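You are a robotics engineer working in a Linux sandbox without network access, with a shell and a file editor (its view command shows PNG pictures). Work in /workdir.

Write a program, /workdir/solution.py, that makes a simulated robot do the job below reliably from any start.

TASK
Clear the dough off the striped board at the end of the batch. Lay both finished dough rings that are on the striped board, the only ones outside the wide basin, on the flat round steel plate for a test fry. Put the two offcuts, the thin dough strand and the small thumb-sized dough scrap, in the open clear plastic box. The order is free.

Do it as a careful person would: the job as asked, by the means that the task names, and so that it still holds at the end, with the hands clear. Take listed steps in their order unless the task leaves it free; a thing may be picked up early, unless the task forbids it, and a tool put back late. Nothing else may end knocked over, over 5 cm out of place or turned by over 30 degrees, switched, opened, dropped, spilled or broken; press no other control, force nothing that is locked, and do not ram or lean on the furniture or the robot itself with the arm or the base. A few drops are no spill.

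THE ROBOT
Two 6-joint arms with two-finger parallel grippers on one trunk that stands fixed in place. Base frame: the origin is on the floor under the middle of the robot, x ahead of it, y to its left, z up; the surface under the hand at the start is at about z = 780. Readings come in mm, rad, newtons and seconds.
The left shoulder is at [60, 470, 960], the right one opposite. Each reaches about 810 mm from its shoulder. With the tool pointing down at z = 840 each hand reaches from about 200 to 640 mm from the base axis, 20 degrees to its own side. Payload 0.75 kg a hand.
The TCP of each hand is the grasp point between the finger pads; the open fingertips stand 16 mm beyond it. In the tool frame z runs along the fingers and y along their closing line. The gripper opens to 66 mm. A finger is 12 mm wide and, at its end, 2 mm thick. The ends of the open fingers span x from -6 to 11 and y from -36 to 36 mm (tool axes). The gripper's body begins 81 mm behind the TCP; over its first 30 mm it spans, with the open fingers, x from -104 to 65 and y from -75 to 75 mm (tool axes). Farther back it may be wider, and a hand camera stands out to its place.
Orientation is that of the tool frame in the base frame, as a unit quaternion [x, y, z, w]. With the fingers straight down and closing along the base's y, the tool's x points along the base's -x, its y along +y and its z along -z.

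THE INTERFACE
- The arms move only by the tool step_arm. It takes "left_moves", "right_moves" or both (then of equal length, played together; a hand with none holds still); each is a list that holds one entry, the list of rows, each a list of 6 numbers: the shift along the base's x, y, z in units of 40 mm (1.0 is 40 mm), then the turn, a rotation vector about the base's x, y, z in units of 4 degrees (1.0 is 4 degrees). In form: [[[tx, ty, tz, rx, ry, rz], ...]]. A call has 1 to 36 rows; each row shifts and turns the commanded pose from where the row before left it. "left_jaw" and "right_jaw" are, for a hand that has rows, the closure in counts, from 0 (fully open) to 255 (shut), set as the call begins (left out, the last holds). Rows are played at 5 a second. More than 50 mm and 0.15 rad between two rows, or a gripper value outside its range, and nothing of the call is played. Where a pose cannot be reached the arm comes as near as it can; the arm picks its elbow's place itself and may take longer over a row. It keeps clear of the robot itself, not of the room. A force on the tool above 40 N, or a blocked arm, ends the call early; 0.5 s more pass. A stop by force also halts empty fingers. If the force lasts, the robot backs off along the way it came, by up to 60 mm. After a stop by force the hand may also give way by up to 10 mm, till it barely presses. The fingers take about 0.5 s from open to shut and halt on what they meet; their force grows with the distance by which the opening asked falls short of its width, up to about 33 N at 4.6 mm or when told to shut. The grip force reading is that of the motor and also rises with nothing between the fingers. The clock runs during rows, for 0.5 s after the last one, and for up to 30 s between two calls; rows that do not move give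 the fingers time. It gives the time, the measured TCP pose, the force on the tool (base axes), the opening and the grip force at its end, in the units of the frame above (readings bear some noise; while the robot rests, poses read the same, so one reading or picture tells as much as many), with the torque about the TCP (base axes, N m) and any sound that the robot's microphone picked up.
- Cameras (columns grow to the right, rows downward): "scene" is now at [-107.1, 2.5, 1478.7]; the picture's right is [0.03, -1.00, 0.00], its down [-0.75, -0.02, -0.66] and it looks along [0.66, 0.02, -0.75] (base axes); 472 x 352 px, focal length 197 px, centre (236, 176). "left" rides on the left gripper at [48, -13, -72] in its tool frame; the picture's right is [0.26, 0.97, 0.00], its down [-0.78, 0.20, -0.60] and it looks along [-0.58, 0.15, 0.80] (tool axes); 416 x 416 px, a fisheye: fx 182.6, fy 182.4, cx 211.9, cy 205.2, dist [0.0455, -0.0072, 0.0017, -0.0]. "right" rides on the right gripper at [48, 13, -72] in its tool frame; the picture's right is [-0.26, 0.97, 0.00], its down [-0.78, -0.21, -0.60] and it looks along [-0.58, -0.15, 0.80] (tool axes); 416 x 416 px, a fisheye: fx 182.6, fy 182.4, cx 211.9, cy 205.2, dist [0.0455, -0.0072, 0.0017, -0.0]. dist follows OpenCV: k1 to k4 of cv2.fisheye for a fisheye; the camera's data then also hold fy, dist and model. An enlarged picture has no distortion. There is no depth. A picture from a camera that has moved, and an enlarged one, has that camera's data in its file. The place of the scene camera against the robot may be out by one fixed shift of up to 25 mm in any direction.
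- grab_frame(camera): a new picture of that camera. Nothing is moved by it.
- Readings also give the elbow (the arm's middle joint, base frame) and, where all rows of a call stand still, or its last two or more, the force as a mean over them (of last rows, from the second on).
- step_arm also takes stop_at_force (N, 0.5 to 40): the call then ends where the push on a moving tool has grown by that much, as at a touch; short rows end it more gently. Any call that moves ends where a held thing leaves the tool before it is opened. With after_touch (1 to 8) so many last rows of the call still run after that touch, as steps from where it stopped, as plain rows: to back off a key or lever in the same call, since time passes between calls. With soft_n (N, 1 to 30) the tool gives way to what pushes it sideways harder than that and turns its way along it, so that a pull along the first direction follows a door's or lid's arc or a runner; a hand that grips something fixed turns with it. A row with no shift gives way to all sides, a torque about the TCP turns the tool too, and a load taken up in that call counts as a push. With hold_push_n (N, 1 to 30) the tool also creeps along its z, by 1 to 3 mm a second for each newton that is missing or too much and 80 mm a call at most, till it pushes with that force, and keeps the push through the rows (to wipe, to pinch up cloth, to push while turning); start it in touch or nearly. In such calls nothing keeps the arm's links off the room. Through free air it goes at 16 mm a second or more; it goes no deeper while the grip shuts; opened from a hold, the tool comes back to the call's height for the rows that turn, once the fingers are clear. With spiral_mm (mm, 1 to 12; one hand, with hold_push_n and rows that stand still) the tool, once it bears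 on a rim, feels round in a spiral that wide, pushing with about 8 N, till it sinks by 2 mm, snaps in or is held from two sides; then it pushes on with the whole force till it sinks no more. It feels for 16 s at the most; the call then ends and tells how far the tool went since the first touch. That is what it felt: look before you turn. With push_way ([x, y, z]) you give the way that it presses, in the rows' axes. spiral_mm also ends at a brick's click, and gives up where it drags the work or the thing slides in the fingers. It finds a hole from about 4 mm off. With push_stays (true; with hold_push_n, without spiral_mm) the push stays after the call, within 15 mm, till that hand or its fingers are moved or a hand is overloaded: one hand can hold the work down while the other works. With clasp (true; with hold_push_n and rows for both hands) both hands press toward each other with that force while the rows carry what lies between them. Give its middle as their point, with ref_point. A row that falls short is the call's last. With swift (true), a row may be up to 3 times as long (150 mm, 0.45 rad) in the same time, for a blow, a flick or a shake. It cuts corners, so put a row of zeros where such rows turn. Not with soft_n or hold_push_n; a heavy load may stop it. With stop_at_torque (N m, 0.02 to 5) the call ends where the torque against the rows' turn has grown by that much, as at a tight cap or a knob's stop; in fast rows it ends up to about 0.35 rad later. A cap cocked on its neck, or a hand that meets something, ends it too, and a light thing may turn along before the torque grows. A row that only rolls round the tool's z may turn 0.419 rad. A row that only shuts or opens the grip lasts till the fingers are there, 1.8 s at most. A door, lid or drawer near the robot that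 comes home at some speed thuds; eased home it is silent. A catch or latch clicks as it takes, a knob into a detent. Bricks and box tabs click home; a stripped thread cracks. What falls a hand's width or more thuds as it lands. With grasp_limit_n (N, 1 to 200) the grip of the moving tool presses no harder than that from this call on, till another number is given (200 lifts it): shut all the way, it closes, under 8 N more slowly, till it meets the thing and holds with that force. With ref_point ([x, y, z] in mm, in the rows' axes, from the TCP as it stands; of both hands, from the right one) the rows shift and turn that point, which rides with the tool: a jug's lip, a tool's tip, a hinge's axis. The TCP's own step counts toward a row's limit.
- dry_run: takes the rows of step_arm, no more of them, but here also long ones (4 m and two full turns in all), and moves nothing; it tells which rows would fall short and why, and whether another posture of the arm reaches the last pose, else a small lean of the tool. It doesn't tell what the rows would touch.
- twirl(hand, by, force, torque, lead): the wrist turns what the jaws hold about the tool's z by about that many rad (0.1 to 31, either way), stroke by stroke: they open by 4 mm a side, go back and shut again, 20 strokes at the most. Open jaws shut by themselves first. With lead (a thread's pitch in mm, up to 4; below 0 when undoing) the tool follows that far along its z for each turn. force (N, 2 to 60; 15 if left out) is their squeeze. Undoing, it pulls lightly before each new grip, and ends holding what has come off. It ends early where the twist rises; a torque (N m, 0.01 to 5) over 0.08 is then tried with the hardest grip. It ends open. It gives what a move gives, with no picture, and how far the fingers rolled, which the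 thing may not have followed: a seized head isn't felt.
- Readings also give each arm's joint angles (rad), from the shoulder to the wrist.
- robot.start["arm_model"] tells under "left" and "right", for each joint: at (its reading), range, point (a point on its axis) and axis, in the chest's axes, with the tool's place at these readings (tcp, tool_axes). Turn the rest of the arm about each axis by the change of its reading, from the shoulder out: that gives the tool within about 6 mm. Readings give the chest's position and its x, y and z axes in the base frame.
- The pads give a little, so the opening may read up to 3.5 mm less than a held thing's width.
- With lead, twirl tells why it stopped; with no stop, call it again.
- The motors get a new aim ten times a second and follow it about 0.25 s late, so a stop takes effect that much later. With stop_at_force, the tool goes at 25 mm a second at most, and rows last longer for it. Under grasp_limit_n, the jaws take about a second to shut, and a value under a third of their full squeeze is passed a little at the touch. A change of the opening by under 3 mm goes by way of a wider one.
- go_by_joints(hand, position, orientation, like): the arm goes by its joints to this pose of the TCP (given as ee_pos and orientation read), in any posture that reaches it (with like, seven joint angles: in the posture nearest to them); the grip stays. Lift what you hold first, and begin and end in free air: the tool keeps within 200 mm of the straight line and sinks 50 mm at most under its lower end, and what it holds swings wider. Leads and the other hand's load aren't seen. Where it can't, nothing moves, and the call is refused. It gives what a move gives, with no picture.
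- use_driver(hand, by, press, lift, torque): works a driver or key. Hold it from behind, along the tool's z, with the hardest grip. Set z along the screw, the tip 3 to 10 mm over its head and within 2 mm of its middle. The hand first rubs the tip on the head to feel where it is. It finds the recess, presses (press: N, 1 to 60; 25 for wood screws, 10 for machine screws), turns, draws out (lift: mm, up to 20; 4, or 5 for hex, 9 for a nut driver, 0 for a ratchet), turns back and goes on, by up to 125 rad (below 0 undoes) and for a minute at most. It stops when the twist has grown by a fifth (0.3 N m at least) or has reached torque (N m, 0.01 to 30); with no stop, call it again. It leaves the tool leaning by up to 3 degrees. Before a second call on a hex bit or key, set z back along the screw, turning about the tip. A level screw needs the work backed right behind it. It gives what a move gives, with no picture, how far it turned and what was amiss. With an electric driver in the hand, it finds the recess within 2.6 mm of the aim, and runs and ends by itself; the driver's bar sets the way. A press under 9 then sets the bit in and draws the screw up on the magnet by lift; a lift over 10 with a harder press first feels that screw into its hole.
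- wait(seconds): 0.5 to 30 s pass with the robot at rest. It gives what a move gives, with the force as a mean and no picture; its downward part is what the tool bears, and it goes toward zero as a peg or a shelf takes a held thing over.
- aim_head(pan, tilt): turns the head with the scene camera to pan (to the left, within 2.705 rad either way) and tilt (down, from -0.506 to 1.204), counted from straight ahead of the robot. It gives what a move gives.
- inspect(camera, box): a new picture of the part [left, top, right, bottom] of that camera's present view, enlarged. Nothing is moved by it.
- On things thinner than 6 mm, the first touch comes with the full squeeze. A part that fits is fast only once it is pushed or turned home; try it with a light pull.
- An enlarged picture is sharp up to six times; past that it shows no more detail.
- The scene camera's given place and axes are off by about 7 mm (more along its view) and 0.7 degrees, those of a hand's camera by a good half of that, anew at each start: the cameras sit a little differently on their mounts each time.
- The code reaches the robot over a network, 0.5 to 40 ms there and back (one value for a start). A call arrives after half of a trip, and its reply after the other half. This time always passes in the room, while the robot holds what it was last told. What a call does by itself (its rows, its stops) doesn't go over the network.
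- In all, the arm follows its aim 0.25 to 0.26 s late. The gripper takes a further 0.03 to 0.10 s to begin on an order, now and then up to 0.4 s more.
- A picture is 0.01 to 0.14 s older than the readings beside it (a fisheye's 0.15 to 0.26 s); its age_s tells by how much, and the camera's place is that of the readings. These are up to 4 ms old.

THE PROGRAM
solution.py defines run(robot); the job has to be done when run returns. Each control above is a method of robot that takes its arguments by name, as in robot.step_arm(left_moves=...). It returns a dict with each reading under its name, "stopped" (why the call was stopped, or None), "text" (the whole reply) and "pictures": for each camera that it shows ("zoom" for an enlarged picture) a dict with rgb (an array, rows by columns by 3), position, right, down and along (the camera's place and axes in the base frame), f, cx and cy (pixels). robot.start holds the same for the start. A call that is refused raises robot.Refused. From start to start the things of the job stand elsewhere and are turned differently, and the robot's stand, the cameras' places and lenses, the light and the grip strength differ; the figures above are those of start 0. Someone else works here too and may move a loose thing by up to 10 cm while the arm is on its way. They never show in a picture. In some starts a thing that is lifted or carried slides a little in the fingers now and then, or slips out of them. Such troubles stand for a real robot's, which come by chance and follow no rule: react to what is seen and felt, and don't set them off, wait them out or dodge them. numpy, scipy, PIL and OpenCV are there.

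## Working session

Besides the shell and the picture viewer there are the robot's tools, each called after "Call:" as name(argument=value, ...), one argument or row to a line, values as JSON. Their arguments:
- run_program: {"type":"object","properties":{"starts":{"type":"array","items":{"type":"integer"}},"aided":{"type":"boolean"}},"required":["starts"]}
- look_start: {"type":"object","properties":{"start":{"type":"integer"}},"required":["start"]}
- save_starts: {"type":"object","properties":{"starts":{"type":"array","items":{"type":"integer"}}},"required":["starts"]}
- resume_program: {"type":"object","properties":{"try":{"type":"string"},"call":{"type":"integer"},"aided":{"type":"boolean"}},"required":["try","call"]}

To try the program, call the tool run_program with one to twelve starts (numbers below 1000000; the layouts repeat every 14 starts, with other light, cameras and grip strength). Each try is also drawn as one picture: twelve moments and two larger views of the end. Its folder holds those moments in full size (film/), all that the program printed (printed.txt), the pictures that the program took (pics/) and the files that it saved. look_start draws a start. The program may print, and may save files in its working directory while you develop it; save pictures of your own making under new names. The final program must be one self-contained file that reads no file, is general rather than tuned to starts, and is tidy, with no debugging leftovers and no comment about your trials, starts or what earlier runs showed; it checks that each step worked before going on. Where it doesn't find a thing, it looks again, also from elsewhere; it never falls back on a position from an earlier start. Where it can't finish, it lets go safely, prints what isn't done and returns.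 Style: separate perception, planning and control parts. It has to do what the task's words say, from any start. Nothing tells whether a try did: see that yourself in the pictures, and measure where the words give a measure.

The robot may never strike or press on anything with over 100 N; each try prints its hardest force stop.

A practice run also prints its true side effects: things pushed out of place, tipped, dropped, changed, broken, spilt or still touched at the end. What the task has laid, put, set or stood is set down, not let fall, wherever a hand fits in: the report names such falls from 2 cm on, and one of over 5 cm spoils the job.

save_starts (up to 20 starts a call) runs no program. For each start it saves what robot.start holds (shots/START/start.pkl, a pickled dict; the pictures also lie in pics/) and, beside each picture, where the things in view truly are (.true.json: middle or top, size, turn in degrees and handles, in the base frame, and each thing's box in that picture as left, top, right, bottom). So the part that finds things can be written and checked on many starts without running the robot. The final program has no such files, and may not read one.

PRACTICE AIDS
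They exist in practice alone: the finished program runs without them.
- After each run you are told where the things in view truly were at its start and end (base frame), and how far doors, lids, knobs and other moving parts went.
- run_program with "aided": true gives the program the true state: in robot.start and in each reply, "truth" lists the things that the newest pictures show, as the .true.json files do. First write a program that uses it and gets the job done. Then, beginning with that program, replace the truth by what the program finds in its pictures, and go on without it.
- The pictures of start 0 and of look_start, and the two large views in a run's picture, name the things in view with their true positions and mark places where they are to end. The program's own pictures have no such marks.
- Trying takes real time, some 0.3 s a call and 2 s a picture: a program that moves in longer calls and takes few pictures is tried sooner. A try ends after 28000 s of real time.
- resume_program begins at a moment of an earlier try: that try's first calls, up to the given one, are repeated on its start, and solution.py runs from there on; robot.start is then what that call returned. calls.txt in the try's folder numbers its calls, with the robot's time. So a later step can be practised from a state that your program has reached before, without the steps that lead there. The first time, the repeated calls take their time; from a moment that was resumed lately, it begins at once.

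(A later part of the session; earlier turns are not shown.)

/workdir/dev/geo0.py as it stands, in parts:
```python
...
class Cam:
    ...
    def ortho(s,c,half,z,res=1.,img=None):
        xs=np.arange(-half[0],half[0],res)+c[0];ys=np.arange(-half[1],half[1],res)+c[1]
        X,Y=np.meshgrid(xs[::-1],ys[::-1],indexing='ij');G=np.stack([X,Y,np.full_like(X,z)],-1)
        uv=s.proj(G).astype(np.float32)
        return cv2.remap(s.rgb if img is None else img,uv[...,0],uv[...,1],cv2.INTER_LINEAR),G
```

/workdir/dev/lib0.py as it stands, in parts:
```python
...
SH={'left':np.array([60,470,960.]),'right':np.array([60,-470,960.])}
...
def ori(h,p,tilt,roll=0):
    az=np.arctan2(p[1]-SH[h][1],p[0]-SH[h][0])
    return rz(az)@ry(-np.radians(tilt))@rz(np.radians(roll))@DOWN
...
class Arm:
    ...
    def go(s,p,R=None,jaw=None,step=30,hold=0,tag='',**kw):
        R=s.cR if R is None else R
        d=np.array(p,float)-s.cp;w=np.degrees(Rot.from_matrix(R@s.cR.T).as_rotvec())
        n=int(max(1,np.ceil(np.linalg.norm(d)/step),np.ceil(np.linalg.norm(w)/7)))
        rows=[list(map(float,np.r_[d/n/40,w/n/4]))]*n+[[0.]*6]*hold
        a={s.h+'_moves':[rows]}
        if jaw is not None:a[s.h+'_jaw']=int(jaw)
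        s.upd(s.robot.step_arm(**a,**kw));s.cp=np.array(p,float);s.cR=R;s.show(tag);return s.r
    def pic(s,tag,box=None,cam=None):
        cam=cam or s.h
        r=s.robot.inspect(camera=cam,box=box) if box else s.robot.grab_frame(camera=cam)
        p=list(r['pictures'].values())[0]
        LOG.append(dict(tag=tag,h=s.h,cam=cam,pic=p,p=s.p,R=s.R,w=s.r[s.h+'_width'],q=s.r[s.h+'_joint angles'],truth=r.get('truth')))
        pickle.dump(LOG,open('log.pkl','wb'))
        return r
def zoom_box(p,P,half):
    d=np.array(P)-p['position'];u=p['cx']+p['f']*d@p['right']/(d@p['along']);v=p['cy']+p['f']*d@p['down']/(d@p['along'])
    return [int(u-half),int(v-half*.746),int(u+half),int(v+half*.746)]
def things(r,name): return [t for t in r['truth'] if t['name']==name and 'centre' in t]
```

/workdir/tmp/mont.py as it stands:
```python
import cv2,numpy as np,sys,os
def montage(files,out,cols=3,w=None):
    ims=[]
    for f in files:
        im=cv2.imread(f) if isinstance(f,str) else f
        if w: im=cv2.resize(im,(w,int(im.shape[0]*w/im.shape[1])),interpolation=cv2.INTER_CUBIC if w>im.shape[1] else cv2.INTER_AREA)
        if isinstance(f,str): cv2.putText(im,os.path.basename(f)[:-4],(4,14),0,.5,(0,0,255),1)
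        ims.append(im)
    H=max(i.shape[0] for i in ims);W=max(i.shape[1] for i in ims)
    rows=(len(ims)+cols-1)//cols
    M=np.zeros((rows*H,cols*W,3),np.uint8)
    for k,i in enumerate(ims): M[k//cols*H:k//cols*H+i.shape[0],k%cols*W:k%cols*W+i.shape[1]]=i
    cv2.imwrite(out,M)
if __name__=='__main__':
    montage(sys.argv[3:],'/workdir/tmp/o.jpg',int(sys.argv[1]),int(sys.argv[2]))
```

View /workdir/tmp/o.jpg

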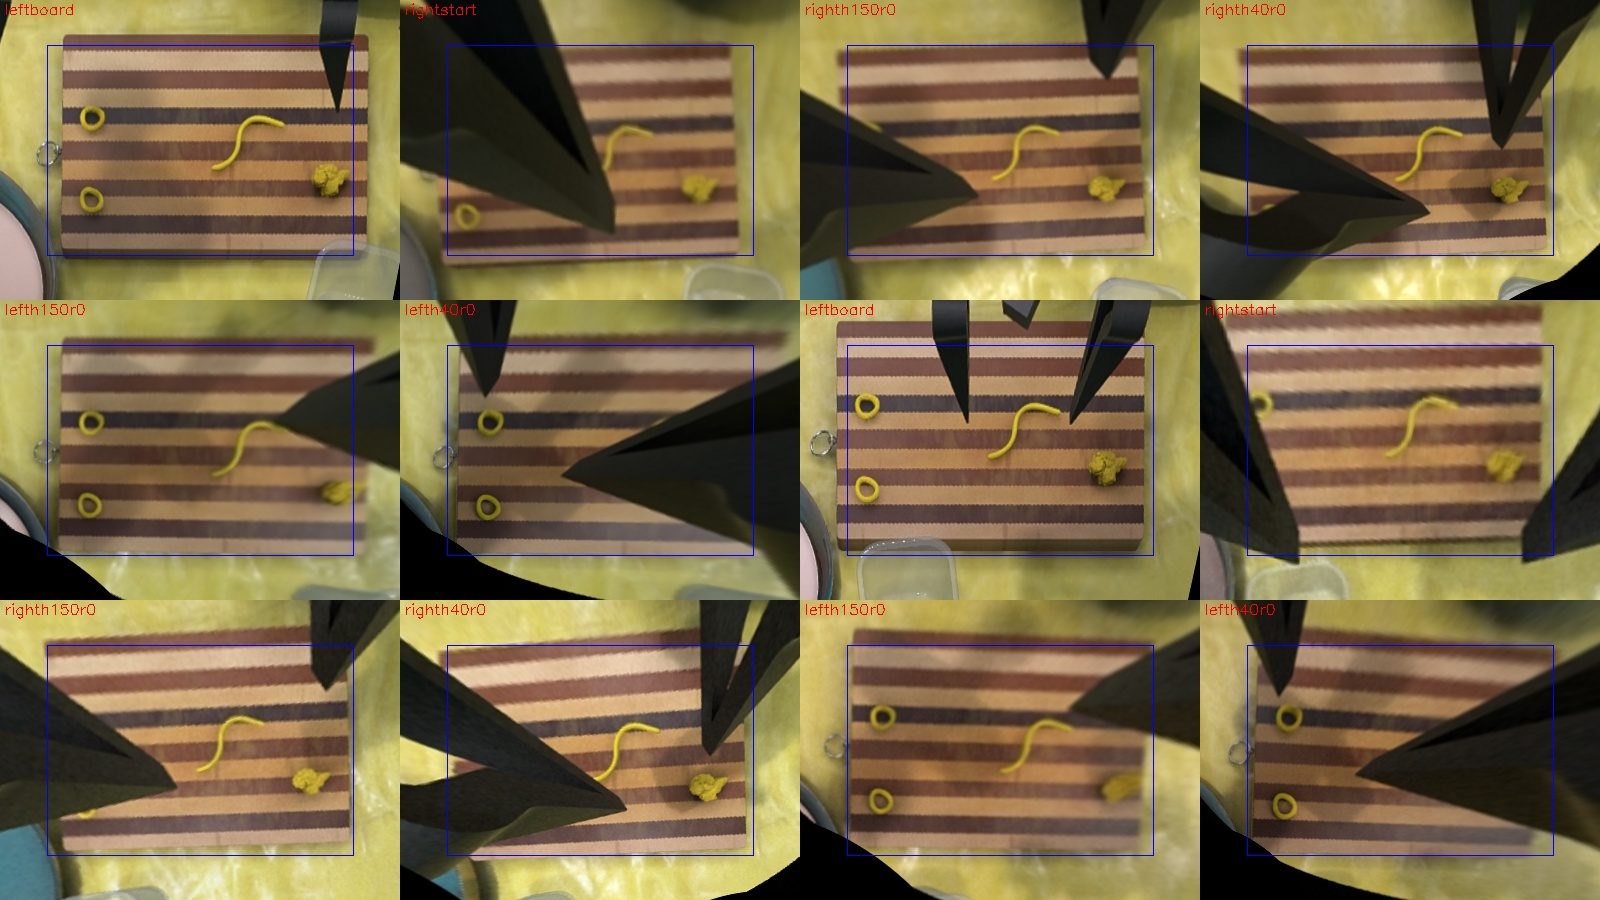

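```bash
cd /workdir; sed -i 's/^        print(tag,s.h\[0\]\(.*\))$/        print(tag,s.h[0]\1,file=open("log.txt","a"))/' dev/lib0.py; grep -c log.txt dev/lib0.py
cat dev/lib0.py - > solution.py <<'E'
def need_tilt(h,P):
    for t in range(0,50,2):
        if np.linalg.norm(P-216*ori(h,P,t)[:,2]-SH[h])<582: return t
    return 50
def run(robot):
    robot.aim_head(pan=0.0,tilt=0.9)
    L=Arm(robot,'left');Rr=Arm(robot,'right')
    park={}
    for a,sg in((L,1),(Rr,-1)):
        P=np.array([290,sg*320,1100.]);park[a.h]=(P,ori(a.h,P,0));a.go(*park[a.h],hold=2,jaw=100)
    r=L.pic('scene',cam='scene');sc=r['pictures']['scene'];f=sc['f']
    B=np.array(things(r,'striped board')[0]['centre']);X=things(r,'food box')[0];PL=np.array(things(r,'steel plate')[0]['centre'])
    L.pic('area',zoom_box(sc,[400,0,790],f*.62),'scene')
    L.pic('board',zoom_box(sc,B,f*.25),'scene')
    L.pic('box',zoom_box(sc,X['centre'],f*.25),'scene')
    for a in (L,Rr):
        a.pic('ztips',[140,105,290,255])
    for a,offs in [(Rr,[[-42,-114],[1,-33]]),(L,[[-60,117]])]:
        for off in offs:
            P=np.r_[B[:2]+off,796]
            R=ori(a.h,P,need_tilt(a.h,P),np.random.uniform(-30,30) if a is Rr else 0)
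            for hh in [70,22]:
                a.go(P+[0,0,hh]-16*R[:,2],R,hold=2);a.pic(f'h{hh}')
            a.pic('zlow',[140,105,290,255])
            a.go(a.cp+[0,0,110])
        P=np.r_[X['centre'][:2],875] if a is Rr else np.r_[PL[:2],840]
        R=ori(a.h,P,0)
        a.go(P-16*R[:,2]+[0,0,40],R);a.go(P-16*R[:,2],R,hold=2);a.pic('goal');a.pic('sgoal',zoom_box(sc,P-[0,0,50],f*.25),'scene')
        a.go(a.cp+[0,0,80]);a.go(*park[a.h])
E
```

```text
1
```

Call:
run_program(
  starts=[0,2,5,7,9,10,13,25],
  aided=true,
)

```text
start 0: the program ran to its end; ended at 37 s after 39 calls; force stops 0; side effects: none; picture: runs/004_start0/film.png
truly, at the start (base frame, mm): steel plate top [400.0, 120.0, 784.0], turned -90.0 degrees; dough ring middle [480.0, -40.0, 798.0]; food box middle [318.0, -309.0, 810.0], turned 50.0 degrees; dough scrap middle [498.0, -271.0, 804.0]; steel plate middle [400.0, 120.0, 792.0], turned -90.0 degrees; striped board middle [540.0, -157.0, 788.0], turned -90.0 degrees
truly, at the end (base frame, mm): dough ring middle [560.0, -40.0, 798.0]; steel plate top [400.0, 120.0, 784.0], turned -90.0 degrees; dough ring middle [480.0, -40.0, 798.0]; dough strand middle [541.0, -190.0, 798.0]; food box middle [318.0, -309.0, 810.0], turned 50.0 degrees; dough scrap middle [498.0, -271.0, 804.0]; pail handle middle [536.0, 452.0, 982.0], turned to -0.0 degrees (shut 0.0, open 200.0); pail lid middle [600.0, 370.0, 1048.0], turned -90.0 degrees; bottle cap middle [340.0, 650.0, 1028.0], turned -90.0 degrees; white pail middle [600.0, 370.0, 916.0], turned -90.0 degrees; steel plate middle [400.0, 120.0, 792.0], turned -90.0 degrees; green water bottle middle [340.0, 650.0, 907.0], turned -90.0 degrees; striped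 board middle [540.0, -157.0, 788.0], turned -90.0 degrees; lid middle [400.0, -620.0, 798.0], turned -90.0 degrees
truly, parts that move: pail handle turns from 0 (shut) to 200 (open) degrees: -0 at the start, -0 to -0 on the way, -0 at the end; hanging ring turns from -1 (shut) to 100 (open) degrees: -0.4 at the start, -0.4 to -0.4 on the way, -0.4 at the end

start 2: the program ran to its end; ended at 37 s after 39 calls; force stops 0; side effects: none; picture: runs/004_start2/film.png
truly, at the start (base frame, mm): steel plate top [400.0, 120.0, 784.0], turned -90.0 degrees; dough ring middle [480.0, -40.0, 798.0]; dough strand middle [541.0, -190.0, 798.0]; food box middle [327.0, -130.0, 810.0], turned -96.0 degrees; dough scrap middle [498.0, -271.0, 804.0]; striped board middle [540.0, -157.0, 788.0], turned -90.0 degrees; steel plate middle [400.0, 120.0, 792.0], turned -90.0 degrees; pail lid middle [601.0, 369.0, 1048.0], turned -90.0 degrees
truly, at the end (base frame, mm): dough ring middle [560.0, -40.0, 798.0]; steel plate top [400.0, 120.0, 784.0], turned -90.0 degrees; dough ring middle [480.0, -40.0, 798.0]; dough strand middle [541.0, -190.0, 798.0]; food box middle [327.0, -130.0, 810.0], turned -96.0 degrees; dough scrap middle [498.0, -271.0, 804.0]; pail lid middle [601.0, 369.0, 1048.0], turned -90.0 degrees; bottle cap middle [340.0, 650.0, 1028.0], turned -90.0 degrees; white pail middle [601.0, 369.0, 916.0], turned -90.0 degrees; steel plate middle [400.0, 120.0, 792.0], turned -90.0 degrees; green water bottle middle [340.0, 650.0, 907.0], turned -90.0 degrees; striped board middle [540.0, -157.0, 788.0], turned -90.0 degrees; lid middle [400.0, -620.0, 798.0], turned -90.0 degrees
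truly, parts that move: pail handle turns from 0 (shut) to 200 (open) degrees: -0 at the start, -0 to -0 on the way, -0 at the end; hanging ring turns from -1 (shut) to 100 (open) degrees: -0.4 at the start, -0.4 to -0.4 on the way, -0.4 at the end

start 5: the program crashed; ended at 6 s after 4 calls; force stops 0; side effects: none; picture: runs/004_start5/film.png
truly, at the start (base frame, mm): steel plate top [400.0, 220.0, 784.0], turned -90.0 degrees; dough strand middle [541.0, -90.0, 798.0]; food box middle [362.0, -204.0, 810.0], turned -89.0 degrees; dough scrap middle [498.0, -171.0, 804.0]; steel plate middle [400.0, 220.0, 792.0], turned -90.0 degrees; striped board middle [540.0, -57.0, 788.0], turned -90.0 degrees; pail lid middle [600.0, 470.0, 1048.0], turned -90.0 degrees; white pail middle [600.0, 470.0, 916.0], turned -90.0 degrees; pail handle middle [536.0, 552.0, 982.0], turned to -0.0 degrees (shut 0.0, open 200.0)
truly, at the end (base frame, mm): steel plate top [400.0, 220.0, 784.0], turned -90.0 degrees; dough strand middle [541.0, -90.0, 798.0]; food box middle [362.0, -204.0, 810.0], turned -89.0 degrees; dough scrap middle [498.0, -171.0, 804.0]; pail lid middle [600.0, 470.0, 1048.0], turned -90.0 degrees; steel plate middle [400.0, 220.0, 792.0], turned -90.0 degrees; pail handle middle [536.0, 552.0, 982.0], turned to -0.0 degrees (shut 0.0, open 200.0); lid middle [400.0, -520.0, 798.0], turned -90.0 degrees; white pail middle [600.0, 470.0, 916.0], turned -90.0 degrees
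truly, parts that move: pail handle turns from 0 (shut) to 200 (open) degrees: -0 at the start, -0 to -0 on the way, -0 at the end
Traceback (most recent call last):
  File "solution.py", line 50, in run
    B=np.array(things(r,'striped board')[0]['centre']);X=things(r,'food box')[0];PL=np.array(things(r,'steel plate')[0]['centre'])
               ~~~~~~~~~~~~~~~~~~~~~~~~~^^^
IndexError: list index out of range

start 7: the program crashed; ended at 6 s after 4 calls; force stops 0; side effects: none; picture: runs/004_start7/film.png
truly, at the start (base frame, mm): dough ring middle [510.0, 60.0, 798.0]; steel plate top [350.0, 220.0, 784.0], turned -90.0 degrees; dough ring middle [430.0, 60.0, 798.0]; dough strand middle [491.0, -90.0, 798.0]; food box middle [276.0, -220.0, 810.0], turned -109.0 degrees; dough scrap middle [448.0, -171.0, 804.0]; steel plate middle [350.0, 220.0, 792.0], turned -90.0 degrees; striped board middle [490.0, -57.0, 788.0], turned -90.0 degrees; pail lid middle [550.0, 470.0, 1048.0], turned -90.0 degrees; white pail middle [550.0, 470.0, 916.0], turned -90.0 degrees; lid middle [350.0, -520.0, 798.0], turned -90.0 degrees
truly, at the end (base frame, mm): dough ring middle [510.0, 60.0, 798.0]; steel plate top [350.0, 220.0, 784.0], turned -90.0 degrees; dough ring middle [430.0, 60.0, 798.0]; food box middle [276.0, -220.0, 810.0], turned -109.0 degrees; dough scrap middle [448.0, -171.0, 804.0]; pail lid middle [550.0, 470.0, 1048.0], turned -90.0 degrees; pail handle middle [486.0, 552.0, 982.0], turned to -0.0 degrees (shut 0.0, open 200.0); steel plate middle [350.0, 220.0, 792.0], turned -90.0 degrees; white pail middle [550.0, 470.0, 916.0], turned -90.0 degrees; lid middle [350.0, -520.0, 798.0], turned -90.0 degrees; bottle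 cap middle [290.0, 750.0, 1028.0], turned -90.0 degrees
truly, parts that move: pail handle turns from 0 (shut) to 200 (open) degrees: -0 at the start, -0 to -0 on the way, -0 at the end
Traceback (most recent call last):
  File "solution.py", line 50, in run
    B=np.array(things(r,'striped board')[0]['centre']);X=things(r,'food box')[0];PL=np.array(things(r,'steel plate')[0]['centre'])
               ~~~~~~~~~~~~~~~~~~~~~~~~~^^^
IndexError: list index out of range

start 9: the program crashed; ended at 6 s after 4 calls; force stops 0; side effects: none; picture: runs/004_start9/film.png
truly, at the start (base frame, mm): dough ring middle [510.0, 60.0, 798.0]; steel plate top [350.0, 220.0, 784.0], turned -90.0 degrees; dough ring middle [430.0, 60.0, 798.0]; dough strand middle [491.0, -90.0, 798.0]; food box middle [263.0, -140.0, 810.0], turned 98.0 degrees; dough scrap middle [448.0, -171.0, 804.0]; steel plate middle [350.0, 220.0, 792.0], turned -90.0 degrees; striped board middle [490.0, -57.0, 788.0], turned -90.0 degrees; pail lid middle [550.0, 470.0, 1048.0], turned -90.0 degrees; white pail middle [550.0, 470.0, 916.0], turned -90.0 degrees; pail handle middle [486.0, 552.0, 982.0], turned to -0.0 degrees (shut 0.0, open 200.0); dough lump middle [730.0, -162.0, 812.0]
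truly, at the end (base frame, mm): dough ring middle [510.0, 60.0, 798.0]; steel plate top [350.0, 220.0, 784.0], turned -90.0 degrees; dough ring middle [430.0, 60.0, 798.0]; dough strand middle [491.0, -90.0, 798.0]; food box middle [263.0, -140.0, 810.0], turned 98.0 degrees; dough scrap middle [448.0, -171.0, 804.0]; pail lid middle [550.0, 470.0, 1048.0], turned -90.0 degrees; pail handle middle [486.0, 552.0, 982.0], turned to -0.0 degrees (shut 0.0, open 200.0); steel plate middle [350.0, 220.0, 792.0], turned -90.0 degrees; white pail middle [550.0, 470.0, 916.0], turned -90.0 degrees; lid middle [350.0, -520.0, 798.0], turned -90.0 degrees; bottle cap middle [290.0, 750.0, 1028.0], turned -90.0 degrees
truly, parts that move: pail handle turns from 0 (shut) to 200 (open) degrees: -0 at the start, -0 to -0 on the way, -0 at the end
Traceback (most recent call last):
  File "solution.py", line 50, in run
    B=np.array(things(r,'striped board')[0]['centre']);X=things(r,'food box')[0];PL=np.array(things(r,'steel plate')[0]['centre'])
               ~~~~~~~~~~~~~~~~~~~~~~~~~^^^
IndexError: list index out of range

start 10: the program crashed; ended at 6 s after 4 calls; force stops 0; side effects: none; picture: runs/004_start10/film.png
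truly, at the start (base frame, mm): dough ring middle [510.0, 60.0, 798.0]; steel plate top [350.0, 220.0, 784.0], turned -90.0 degrees; dough ring middle [430.0, 60.0, 798.0]; dough strand middle [491.0, -90.0, 798.0]; food box middle [285.0, -7.0, 810.0], turned 178.0 degrees; dough scrap middle [448.0, -171.0, 804.0]; striped board middle [490.0, -57.0, 788.0], turned -90.0 degrees; pail lid middle [551.0, 469.0, 1048.0], turned -90.0 degrees; steel plate middle [350.0, 220.0, 792.0], turned -90.0 degrees; pail handle middle [486.0, 552.0, 982.0], turned to -0.0 degrees (shut 0.0, open 200.0); white pail middle [551.0, 469.0, 916.0], turned -90.0 degrees; dough lump middle [730.0, -162.0, 812.0]
truly, at the end (base frame, mm): steel plate top [350.0, 220.0, 784.0], turned -90.0 degrees; dough ring middle [430.0, 60.0, 798.0]; dough strand middle [491.0, -90.0, 798.0]; food box middle [285.0, -7.0, 810.0], turned 178.0 degrees; dough scrap middle [448.0, -171.0, 804.0]; pail lid middle [551.0, 469.0, 1048.0], turned -90.0 degrees; pail handle middle [486.0, 552.0, 982.0], turned to -0.0 degrees (shut 0.0, open 200.0); steel plate middle [350.0, 220.0, 792.0], turned -90.0 degrees; white pail middle [551.0, 469.0, 916.0], turned -90.0 degrees; lid middle [350.0, -520.0, 798.0], turned -90.0 degrees; bottle cap middle [290.0, 750.0, 1028.0], turned -90.0 degrees
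truly, parts that move: pail handle turns from 0 (shut) to 200 (open) degrees: -0 at the start, -0 to -0 on the way, -0 at the end
Traceback (most recent call last):
  File "solution.py", line 50, in run
    B=np.array(things(r,'striped board')[0]['centre']);X=things(r,'food box')[0];PL=np.array(things(r,'steel plate')[0]['centre'])
               ~~~~~~~~~~~~~~~~~~~~~~~~~^^^
IndexError: list index out of range

start 13: the program crashed; ended at 6 s after 4 calls; force stops 0; side effects: none; picture: runs/004_start13/film.png
truly, at the start (base frame, mm): steel plate top [400.0, 170.0, 784.0], turned -90.0 degrees; dough ring middle [480.0, 10.0, 798.0]; dough strand middle [541.0, -140.0, 798.0]; food box middle [319.0, -135.0, 810.0], turned -143.0 degrees; dough scrap middle [498.0, -221.0, 804.0]; steel plate middle [400.0, 170.0, 792.0], turned -90.0 degrees; striped board middle [540.0, -107.0, 788.0], turned -90.0 degrees
truly, at the end (base frame, mm): steel plate top [400.0, 170.0, 784.0], turned -90.0 degrees; dough ring middle [480.0, 10.0, 798.0]; dough strand middle [541.0, -140.0, 798.0]; food box middle [319.0, -135.0, 810.0], turned -143.0 degrees; dough scrap middle [498.0, -221.0, 804.0]; pail handle middle [536.0, 502.0, 982.0], turned to -0.0 degrees (shut 0.0, open 200.0); pail lid middle [600.0, 420.0, 1048.0], turned -90.0 degrees; steel plate middle [400.0, 170.0, 792.0], turned -90.0 degrees; white pail middle [600.0, 420.0, 916.0], turned -90.0 degrees; lid middle [400.0, -570.0, 798.0], turned -90.0 degrees; green water bottle middle [340.0, 700.0, 907.0], turned -90.0 degrees
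truly, parts that move: pail handle turns from 0 (shut) to 200 (open) degrees: -0 at the start, -0 to -0 on the way, -0 at the end
Traceback (most recent call last):
  File "solution.py", line 50, in run
    B=np.array(things(r,'striped board')[0]['centre']);X=things(r,'food box')[0];PL=np.array(things(r,'steel plate')[0]['centre'])
               ~~~~~~~~~~~~~~~~~~~~~~~~~^^^
IndexError: list index out of range

start 25: the program crashed; ended at 6 s after 4 calls; force stops 0; side effects: none; picture: runs/004_start25/film.png
truly, at the start (base frame, mm): dough ring middle [560.0, 10.0, 798.0]; steel plate top [400.0, 170.0, 784.0], turned -90.0 degrees; dough ring middle [480.0, 10.0, 798.0]; dough strand middle [541.0, -140.0, 798.0]; food box middle [319.0, -33.0, 810.0], turned -174.0 degrees; dough scrap middle [498.0, -221.0, 804.0]; steel plate middle [400.0, 170.0, 792.0], turned -90.0 degrees; pail lid middle [600.0, 420.0, 1048.0], turned -90.0 degrees; white pail middle [600.0, 420.0, 916.0], turned -90.0 degrees; pail handle middle [536.0, 502.0, 982.0], turned to -0.0 degrees (shut 0.0, open 200.0); striped board middle [540.0, -107.0, 788.0], turned -90.0 degrees; small steel dish middle [774.0, 300.0, 869.0], turned -90.0 degrees; small steel tin lid middle [773.0, 305.0, 846.0], turned -90.0 degrees; small steel tin middle [773.0, 305.0, 815.0], turned -90.0 degrees
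truly, at the end (base frame, mm): steel plate top [400.0, 170.0, 784.0], turned -90.0 degrees; dough ring middle [480.0, 10.0, 798.0]; dough strand middle [541.0, -140.0, 798.0]; food box middle [319.0, -33.0, 810.0], turned -174.0 degrees; dough scrap middle [498.0, -221.0, 804.0]; pail handle middle [536.0, 502.0, 982.0], turned to -0.0 degrees (shut 0.0, open 200.0); pail lid middle [600.0, 420.0, 1048.0], turned -90.0 degrees; steel plate middle [400.0, 170.0, 792.0], turned -90.0 degrees; white pail middle [600.0, 420.0, 916.0], turned -90.0 degrees; bottle cap middle [340.0, 700.0, 1028.0], turned -90.0 degrees; lid middle [400.0, -570.0, 798.0], turned -90.0 degrees; green water bottle middle [340.0, 700.0, 907.0], turned -90.0 degrees
truly, parts that move: pail handle turns from 0 (shut) to 200 (open) degrees: -0 at the start, -0 to -0 on the way, -0 at the end
Traceback (most recent call last):
  File "solution.py", line 50, in run
    B=np.array(things(r,'striped board')[0]['centre']);X=things(r,'food box')[0];PL=np.array(things(r,'steel plate')[0]['centre'])
               ~~~~~~~~~~~~~~~~~~~~~~~~~^^^
IndexError: list index out of range
```

```bash
cd /workdir; ls runs
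```

```text
002_start1
003_start1
003_start11
004_start0
004_start10
004_start13
004_start2
004_start25
004_start5
004_start7
004_start9
```

```bash
cd /workdir; cat > tmp/a.py <<'E'
import pickle,cv2,sys
sys.path.insert(0,'tmp')
from mont import montage
ims=[]
for run,tags in [('004_start5',['scene']),('004_start0',['area','ztips','goal','sgoal']),]:
  for e in pickle.load(open(f'runs/{run}/log.pkl','rb')):
    if e['tag'] in tags:
        im=e['pic']['rgb'][...,::-1].copy();cv2.putText(im,e['h']+e['tag'],(4,14),0,.5,(0,0,255),1);ims.append(im)
montage(ims,'tmp/o.jpg',4,450)
E
python3 tmp/a.py
```

```text
(no output)
```

View /workdir/tmp/o.jpg

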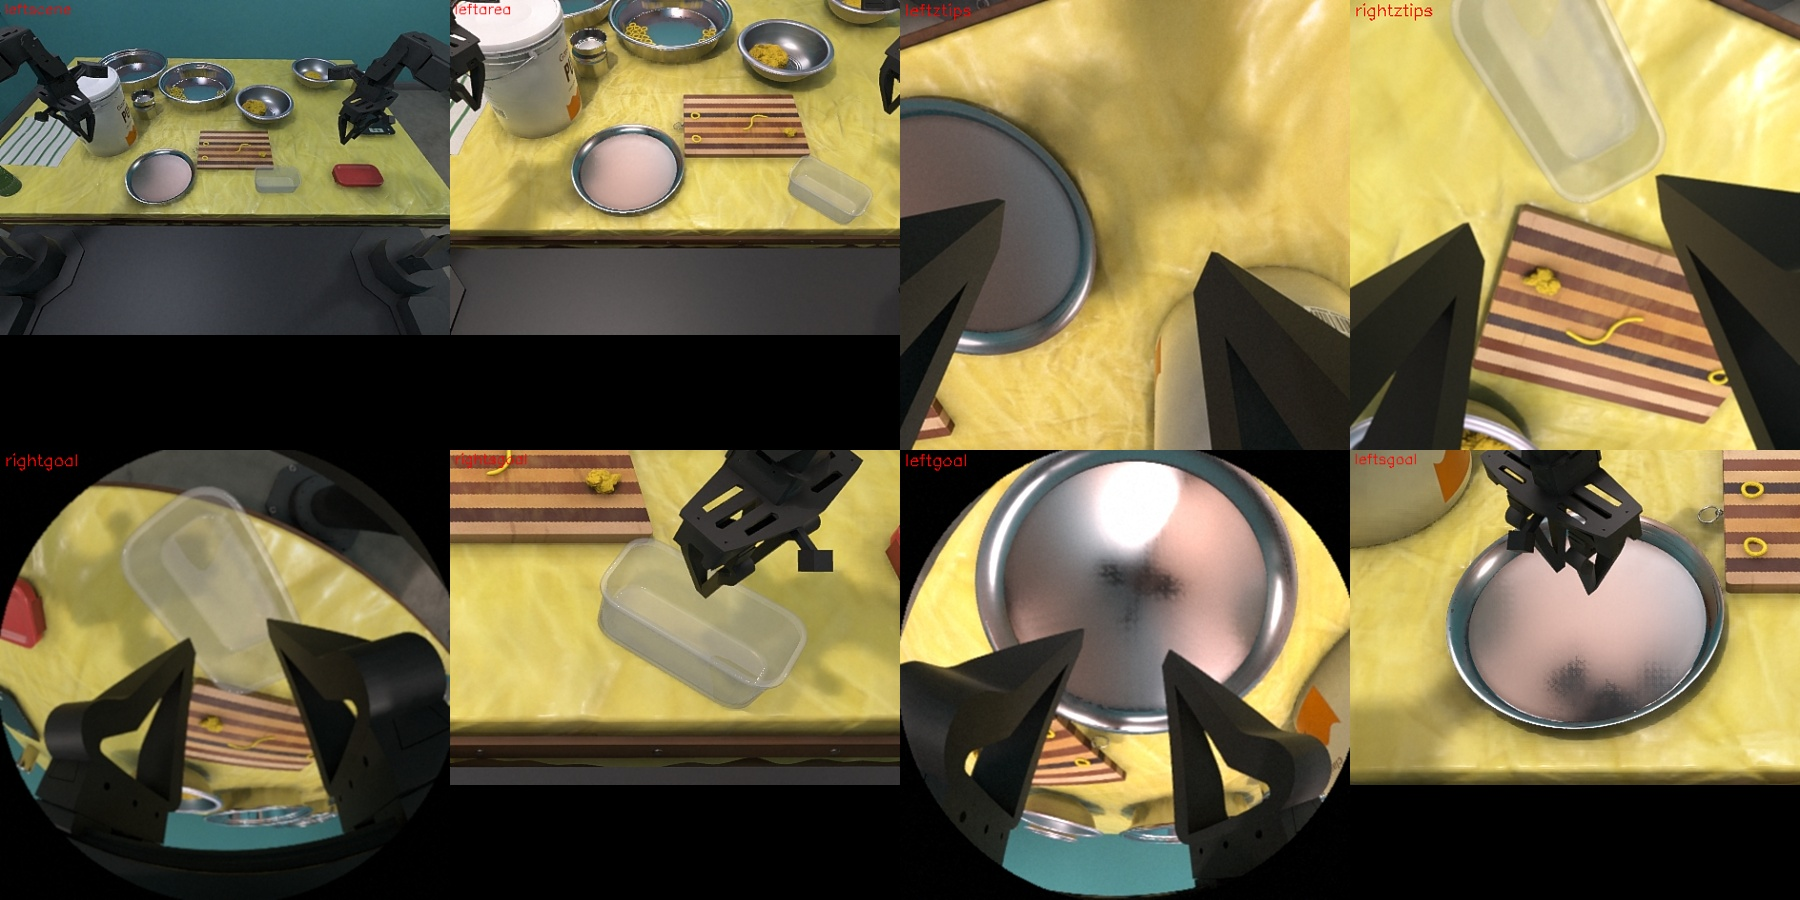

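```bash
cd /workdir; cat > tmp/a.py <<'E'
import sys;sys.path[:0]=['dev','tmp']
from geo0 import *
import json
from mont import montage
def ab(rgb):
    l=np.log(cv2.GaussianBlur(rgb.astype(np.float32),(0,0),.7)+8)
    return l[...,0]-l[...,1],l[...,2]-l[...,1],l[...,1]
ims=[]
items=[]
for s in [5,7,10]:
    d=pickle.load(open(f'shots/{s}/start.pkl','rb'));items.append(d['pictures']['scene'])
L=pickle.load(open('runs/004_start2/log.pkl','rb'))
items+=[e['pic'] for e in L if e['tag']=='area' or (e['tag']=='goal' and e['h']=='right')]
for p in items:
    o,G=Cam(p).ortho([450,0],(300,450),796,2.)
    a,b,g=ab(o);m=(b<-.4)&(abs(a)<.2);a0,b0=np.median(a[m]),np.median(b[m])
    ims+=[o[...,::-1],cv2.applyColorMap(np.clip((a-a0)*300+128,0,255).astype(np.uint8),cv2.COLORMAP_JET),cv2.applyColorMap(np.clip((b-b0)*150+128,0,255).astype(np.uint8),cv2.COLORMAP_JET)]
montage(ims,'tmp/o.jpg',3,400)
for s in range(14):
    d=pickle.load(open(f'shots/{s}/start.pkl','rb'));out=[]
    for c in ['scene','left','right']:
        o,G=Cam(d['pictures'][c]).ortho([450,0],(300,450),796,2.)
        a,b,g=ab(o);m=(b<-.25)&(abs(a)<.2)&(g>4.2);out.append(np.r_[np.median(a[m]),np.percentile(b[m],[2,50]),np.exp(np.median(g[m]))])
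    print(s,*out)
E
python3 tmp/a.py
```

```text
0 [  0.08  -0.73  -0.55 209.54] [  0.08  -0.66  -0.49 242.4 ] [  0.05  -0.66  -0.42 225.79]
1 [  0.05  -0.69  -0.57 177.01] [  0.03  -0.66  -0.53 180.72] [  0.06  -0.72  -0.58 151.22]
2 [  0.    -0.66  -0.5  194.73] [  0.03  -0.63  -0.41 252.12] [  0.05  -0.66  -0.52 198.65]
3 [  0.04  -0.67  -0.56 196.06] [  0.04  -0.66  -0.52 172.31] [  0.01  -0.68  -0.51 152.87]
4 [  0.08  -0.66  -0.54 177.23] [  0.1   -0.69  -0.56 170.08] [  0.07  -0.68  -0.54 149.61]
5 [  0.02  -0.67  -0.54 168.76] [  0.07  -0.67  -0.55 161.83] [  0.06  -0.68  -0.54 178.04]
6 [  0.04  -0.71  -0.59 183.88] [  0.06  -0.7   -0.56 190.02] [  0.    -0.76  -0.34 233.33]
7 [  0.07  -0.72  -0.59 228.51] [  0.08  -0.73  -0.58 213.06] [  0.07  -0.72  -0.57 183.29]
8 [  0.12  -0.74  -0.63 186.27] [  0.07  -0.72  -0.57 188.87] [  0.01  -0.87  -0.54 172.47]
9 [  0.06  -0.69  -0.57 212.87] [  0.09  -0.72  -0.58 195.82] [  0.05  -0.69  -0.55 172.75]
10 [  0.04  -0.68  -0.53 232.56] [  0.06  -0.71  -0.52 215.5 ] [  0.06  -0.73  -0.58 191.92]
11 [  0.06  -0.67  -0.54 173.72] [  0.09  -0.69  -0.54 179.11] [  0.04  -0.66  -0.51 187.72]
12 [  0.07  -0.7   -0.59 177.82] [  0.09  -0.73  -0.61 190.1 ] [  0.07  -0.84  -0.59 172.81]
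13 [  0.04  -0.71  -0.55 179.79] [ -0.    -0.61  -0.42 225.89] [  0.02  -0.67  -0.54 198.15]
```

View /workdir/tmp/o.jpg

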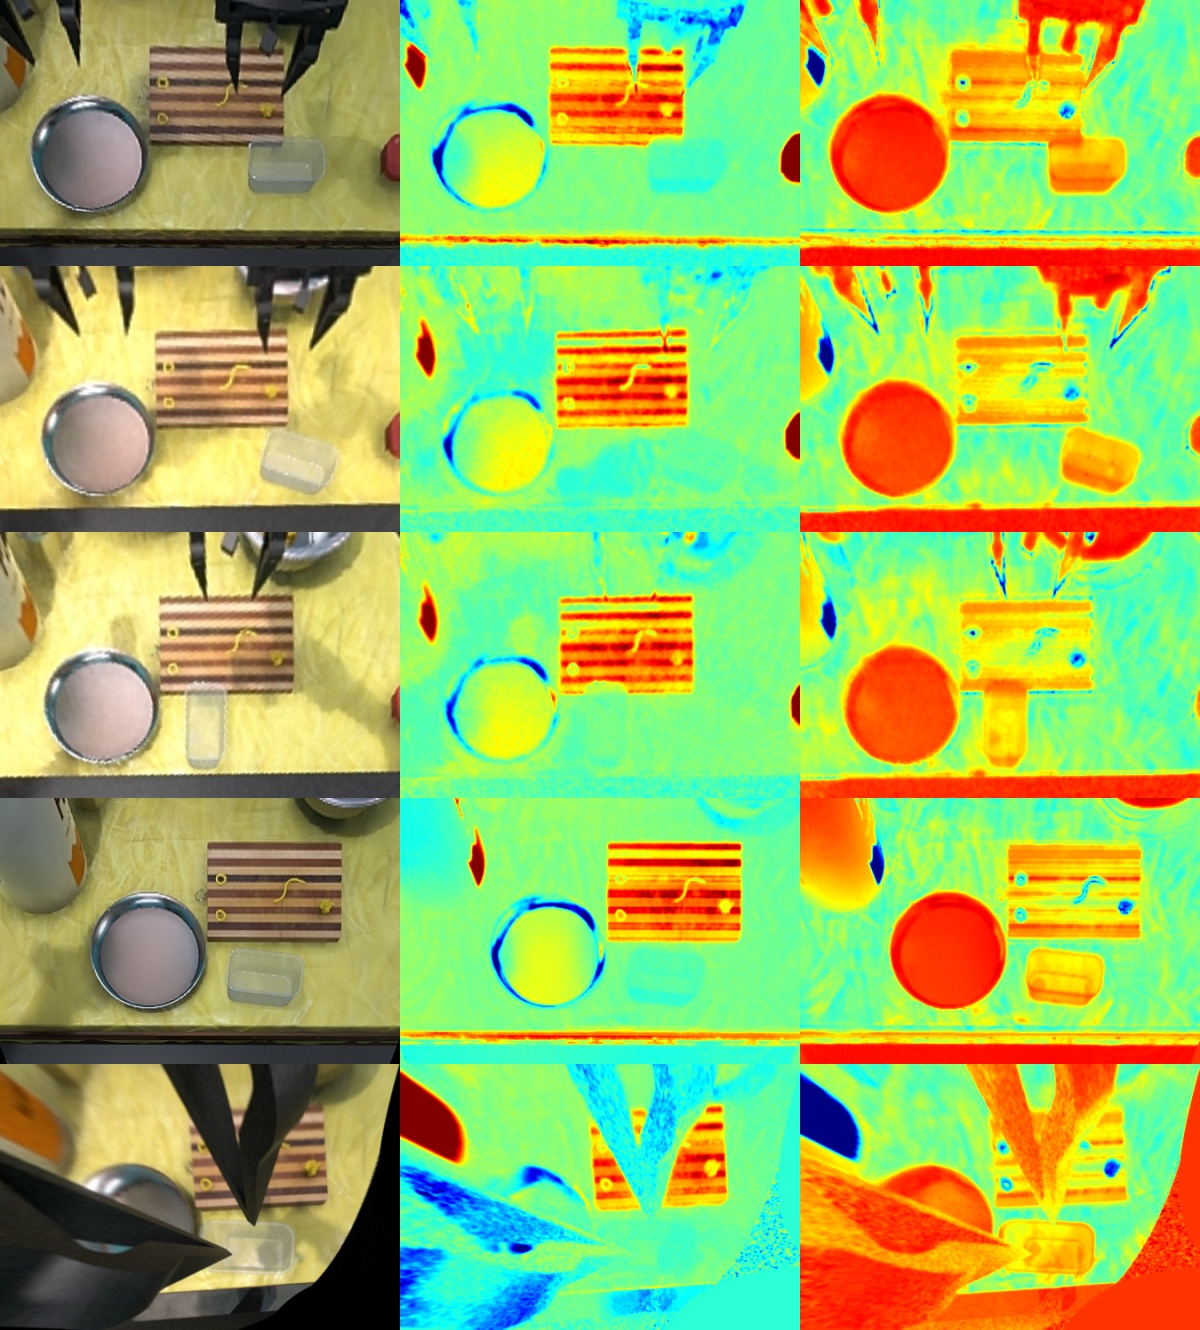

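```bash
cd /workdir; sed -i "s/things(r,'striped board')/things(robot.start,'striped board')/; s/things(r,'food box')/things(robot.start,'food box')/; s/things(r,'steel plate')/things(robot.start,'steel plate')/" solution.py; rm -rf runs/004_start{5,7,9,10,13,25}
```

```text
(no output)
```

Call:
run_program(
  starts=[5,7,10,13],
  aided=true,
)

```text
start 5: the program ran to its end; ended at 38 s after 39 calls; force stops 0; side effects: none; picture: runs/005_start5/film.png
truly, at the start (base frame, mm): steel plate top [400.0, 220.0, 784.0], turned -90.0 degrees; dough strand middle [541.0, -90.0, 798.0]; food box middle [362.0, -204.0, 810.0], turned -89.0 degrees; dough scrap middle [498.0, -171.0, 804.0]; steel plate middle [400.0, 220.0, 792.0], turned -90.0 degrees; striped board middle [540.0, -57.0, 788.0], turned -90.0 degrees; pail lid middle [600.0, 470.0, 1048.0], turned -90.0 degrees; white pail middle [600.0, 470.0, 916.0], turned -90.0 degrees; pail handle middle [536.0, 552.0, 982.0], turned to -0.0 degrees (shut 0.0, open 200.0)
truly, at the end (base frame, mm): dough ring middle [560.0, 60.0, 798.0]; steel plate top [400.0, 220.0, 784.0], turned -90.0 degrees; dough ring middle [480.0, 60.0, 798.0]; dough strand middle [541.0, -90.0, 798.0]; food box middle [362.0, -204.0, 810.0], turned -89.0 degrees; dough scrap middle [498.0, -171.0, 804.0]; steel plate middle [400.0, 220.0, 792.0], turned -90.0 degrees; pail lid middle [600.0, 470.0, 1048.0], turned -90.0 degrees; lid middle [400.0, -520.0, 798.0], turned -90.0 degrees; white pail middle [600.0, 470.0, 916.0], turned -90.0 degrees
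truly, parts that move: pail handle turns from 0 (shut) to 200 (open) degrees: -0 at the start, -0 to -0 on the way, -0 at the end; hanging ring turns from -1 (shut) to 100 (open) degrees: -0.4 at the start, -0.4 to -0.4 on the way, -0.4 at the end

start 7: the program ran to its end; ended at 36 s after 39 calls; force stops 0; side effects: none; picture: runs/005_start7/film.png
truly, at the start (base frame, mm): dough ring middle [510.0, 60.0, 798.0]; steel plate top [350.0, 220.0, 784.0], turned -90.0 degrees; dough ring middle [430.0, 60.0, 798.0]; dough strand middle [491.0, -90.0, 798.0]; food box middle [276.0, -220.0, 810.0], turned -109.0 degrees; dough scrap middle [448.0, -171.0, 804.0]; steel plate middle [350.0, 220.0, 792.0], turned -90.0 degrees; striped board middle [490.0, -57.0, 788.0], turned -90.0 degrees; pail lid middle [550.0, 470.0, 1048.0], turned -90.0 degrees; white pail middle [550.0, 470.0, 916.0], turned -90.0 degrees; lid middle [350.0, -520.0, 798.0], turned -90.0 degrees
truly, at the end (base frame, mm): dough ring middle [510.0, 60.0, 798.0]; steel plate top [350.0, 220.0, 784.0], turned -90.0 degrees; dough ring middle [430.0, 60.0, 798.0]; food box middle [276.0, -220.0, 810.0], turned -109.0 degrees; dough scrap middle [448.0, -171.0, 804.0]; pail lid middle [550.0, 470.0, 1048.0], turned -90.0 degrees; pail handle middle [486.0, 552.0, 982.0], turned to -0.0 degrees (shut 0.0, open 200.0); steel plate middle [350.0, 220.0, 792.0], turned -90.0 degrees; white pail middle [550.0, 470.0, 916.0], turned -90.0 degrees; lid middle [350.0, -520.0, 798.0], turned -90.0 degrees; hanging ring middle [487.0, 105.0, 785.0], turned to -0.4 degrees (shut -1.0, open 100.0); bottle cap middle [290.0, 750.0, 1028.0], turned -90.0 degrees
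truly, parts that move: pail handle turns from 0 (shut) to 200 (open) degrees: -0 at the start, -0 to -0 on the way, -0 at the end; hanging ring turns from -1 (shut) to 100 (open) degrees: -0.4 at the start, -0.4 to -0.4 on the way, -0.4 at the end

start 10: the program ran to its end; ended at 37 s after 39 calls; force stops 0; side effects: none; picture: runs/005_start10/film.png
truly, at the start (base frame, mm): dough ring middle [510.0, 60.0, 798.0]; steel plate top [350.0, 220.0, 784.0], turned -90.0 degrees; dough ring middle [430.0, 60.0, 798.0]; dough strand middle [491.0, -90.0, 798.0]; food box middle [285.0, -7.0, 810.0], turned 178.0 degrees; dough scrap middle [448.0, -171.0, 804.0]; striped board middle [490.0, -57.0, 788.0], turned -90.0 degrees; pail lid middle [551.0, 469.0, 1048.0], turned -90.0 degrees; steel plate middle [350.0, 220.0, 792.0], turned -90.0 degrees; pail handle middle [486.0, 552.0, 982.0], turned to -0.0 degrees (shut 0.0, open 200.0); white pail middle [551.0, 469.0, 916.0], turned -90.0 degrees; dough lump middle [730.0, -162.0, 812.0]
truly, at the end (base frame, mm): dough ring middle [510.0, 60.0, 798.0]; steel plate top [350.0, 220.0, 784.0], turned -90.0 degrees; dough ring middle [430.0, 60.0, 798.0]; food box middle [285.0, -7.0, 810.0], turned 178.0 degrees; dough scrap middle [448.0, -171.0, 804.0]; pail lid middle [551.0, 469.0, 1048.0], turned -90.0 degrees; pail handle middle [486.0, 552.0, 982.0], turned to -0.0 degrees (shut 0.0, open 200.0); steel plate middle [350.0, 220.0, 792.0], turned -90.0 degrees; white pail middle [551.0, 469.0, 916.0], turned -90.0 degrees; lid middle [350.0, -520.0, 798.0], turned -90.0 degrees; hanging ring middle [487.0, 105.0, 785.0], turned to -0.4 degrees (shut -1.0, open 100.0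); bottle cap middle [290.0, 750.0, 1028.0], turned -90.0 degrees
truly, parts that move: pail handle turns from 0 (shut) to 200 (open) degrees: -0 at the start, -0 to -0 on the way, -0 at the end; hanging ring turns from -1 (shut) to 100 (open) degrees: -0.4 at the start, -0.4 to -0.4 on the way, -0.4 at the end

start 13: the program ran to its end; ended at 38 s after 39 calls; force stops 0; side effects: none; picture: runs/005_start13/film.png
truly, at the start (base frame, mm): steel plate top [400.0, 170.0, 784.0], turned -90.0 degrees; dough ring middle [480.0, 10.0, 798.0]; dough strand middle [541.0, -140.0, 798.0]; food box middle [319.0, -135.0, 810.0], turned -143.0 degrees; dough scrap middle [498.0, -221.0, 804.0]; steel plate middle [400.0, 170.0, 792.0], turned -90.0 degrees; striped board middle [540.0, -107.0, 788.0], turned -90.0 degrees
truly, at the end (base frame, mm): dough ring middle [560.0, 10.0, 798.0]; steel plate top [400.0, 170.0, 784.0], turned -90.0 degrees; dough ring middle [480.0, 10.0, 798.0]; dough strand middle [541.0, -140.0, 798.0]; food box middle [319.0, -135.0, 810.0], turned -143.0 degrees; dough scrap middle [498.0, -221.0, 804.0]; pail lid middle [600.0, 420.0, 1048.0], turned -90.0 degrees; pail handle middle [536.0, 502.0, 982.0], turned to -0.0 degrees (shut 0.0, open 200.0); steel plate middle [400.0, 170.0, 792.0], turned -90.0 degrees; white pail middle [600.0, 420.0, 916.0], turned -90.0 degrees; lid middle [400.0, -570.0, 798.0], turned -90.0 degrees; green water bottle middle [340.0, 700.0, 907.0], turned -90.0 degrees
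truly, parts that move: pail handle turns from 0 (shut) to 200 (open) degrees: -0 at the start, -0 to -0 on the way, -0 at the end; hanging ring turns from -1 (shut) to 100 (open) degrees: -0.4 at the start, -0.4 to -0.4 on the way, -0.4 at the end
```

```bash
cd /workdir; cat > tmp/a.py <<'E'
import sys,glob;sys.path[:0]=['dev','tmp']
from geo0 import *
from mont import montage
def ab(rgb):
    l=np.log(cv2.GaussianBlur(rgb.astype(np.float32),(0,0),.7)+8)
    return l[...,0]-l[...,1],l[...,2]-l[...,1],l[...,1]
from scipy.signal import find_peaks
ims=[]
for run in sorted(glob.glob('runs/00[345]*/log.pkl')):
    L=pickle.load(open(run,'rb'))
    import json
    s=int(run.split('start')[1].split('/')[0])
    B=[t for t in json.load(open(f'shots/{s%14}/pics/000_scene.true.json'))['things'] if t['name']=='striped board'][0]['centre']
    e=[e for e in L if e['tag']=='board'][0]
    o,G=Cam(e['pic']).ortho(B,(150,200),796,.5)
    a,b,g=ab(o)
    pa=np.median(a[200:420],0);d=ndi.gaussian_filter1d(pa,1.5,order=1);l,r=d.argmax(),d.argmin()
    sc=306/((r-l)*.5)
    pg=np.exp(g[:,l+120:l+240]).mean(1);d=ndi.gaussian_filter1d(pg,2,order=1);pk,_=find_peaks(abs(d),height=2.5,distance=14)
    print(s,'len',(r-l)*.5,'dy %.1f'%(G[0,(l+r)//2,1]-B[1]),'dx %.1f'%(G[pk[0],0,0]-B[0]-105),(pk-pk[0])*.5*sc)
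    m=(b<-.85)&(a<.3);print('   dough',np.percentile(a[m],[5,50,95]),np.percentile(b[m],[5,50]), 'board b',np.percentile(b[(a>.25)],[.5,5,50]))
    for e in L:
        if e['tag']=='zlow' and s in(0,5,7,10): ims.append(e['pic']['rgb'][...,::-1])
montage(ims,'tmp/o.jpg',6,300)
E
python3 tmp/a.py
```

```text
1 len 306.0 dy -15.0 dx 10.0 [  0.   16.5  36.   54.5  73.   89.5 106.5 126.  145.5 162.  180.5 199.  214.5 225.5 248. ]
   dough [0.1  0.15 0.23] [-1.34 -1.1 ] board b [-0.71 -0.49 -0.25]
11 len 307.5 dy 9.5 dx 23.5 [  0.    16.42  36.32  54.73  73.64  91.05 107.97 127.38 147.28 163.7  182.6  201.51 216.44 228.88]
   dough [0.11 0.15 0.24] [-1.34 -1.08] board b [-0.75 -0.46 -0.21]
0 len 304.0 dy -15.0 dx 5.5 [  0.    16.11  35.23  53.85  71.97  89.08 105.69 124.82 143.94 161.05 179.17 197.79 213.39 224.97 232.02]
   dough [0.12 0.19 0.28] [-1.4  -1.11] board b [-1.12 -0.56 -0.34]
2 len 302.0 dy -12.0 dx 2.5 [  0.    16.21  35.97  54.72  73.46  90.18 107.4  126.66 146.41 163.13 181.88 200.62 215.82 227.98]
   dough [0.06 0.11 0.23] [-1.37 -1.07] board b [-0.74 -0.49 -0.23]
10 len 300.5 dy -5.5 dx 3.0 [  0.    16.8   36.15  54.48  73.32  90.12 106.92 126.27 145.62 162.42 180.75 199.08 214.35 225.55]
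   dough [0.08 0.16 0.25] [-1.36 -1.08] board b [-0.84 -0.53 -0.28]
13 len 301.5 dy 4.5 dx 2.0 [  0.    16.24  35.01  53.28  71.55  88.3  105.04 123.82 143.1  159.85 178.12 196.39 211.61 223.79]
   dough [0.09 0.14 0.24] [-1.42 -1.1 ] board b [-0.81 -0.5  -0.24]
5 len 301.0 dy 16.0 dx -9.0 [  0.    16.77  35.58  54.39  72.69  89.46 106.24 125.04 144.36 161.13 179.43 198.24 213.49 225.18]
   dough [0.07 0.12 0.22] [-1.34 -1.07] board b [-0.66 -0.43 -0.17]
7 len 298.0 dy 2.0 dx 7.5 [  0.    16.43  35.94  54.42  72.91  89.34 106.28 125.28 144.79 161.21 180.21 198.18 214.1  224.88]
   dough [0.09 0.19 0.27] [-1.37 -1.12] board b [-0.97 -0.55 -0.34]
```

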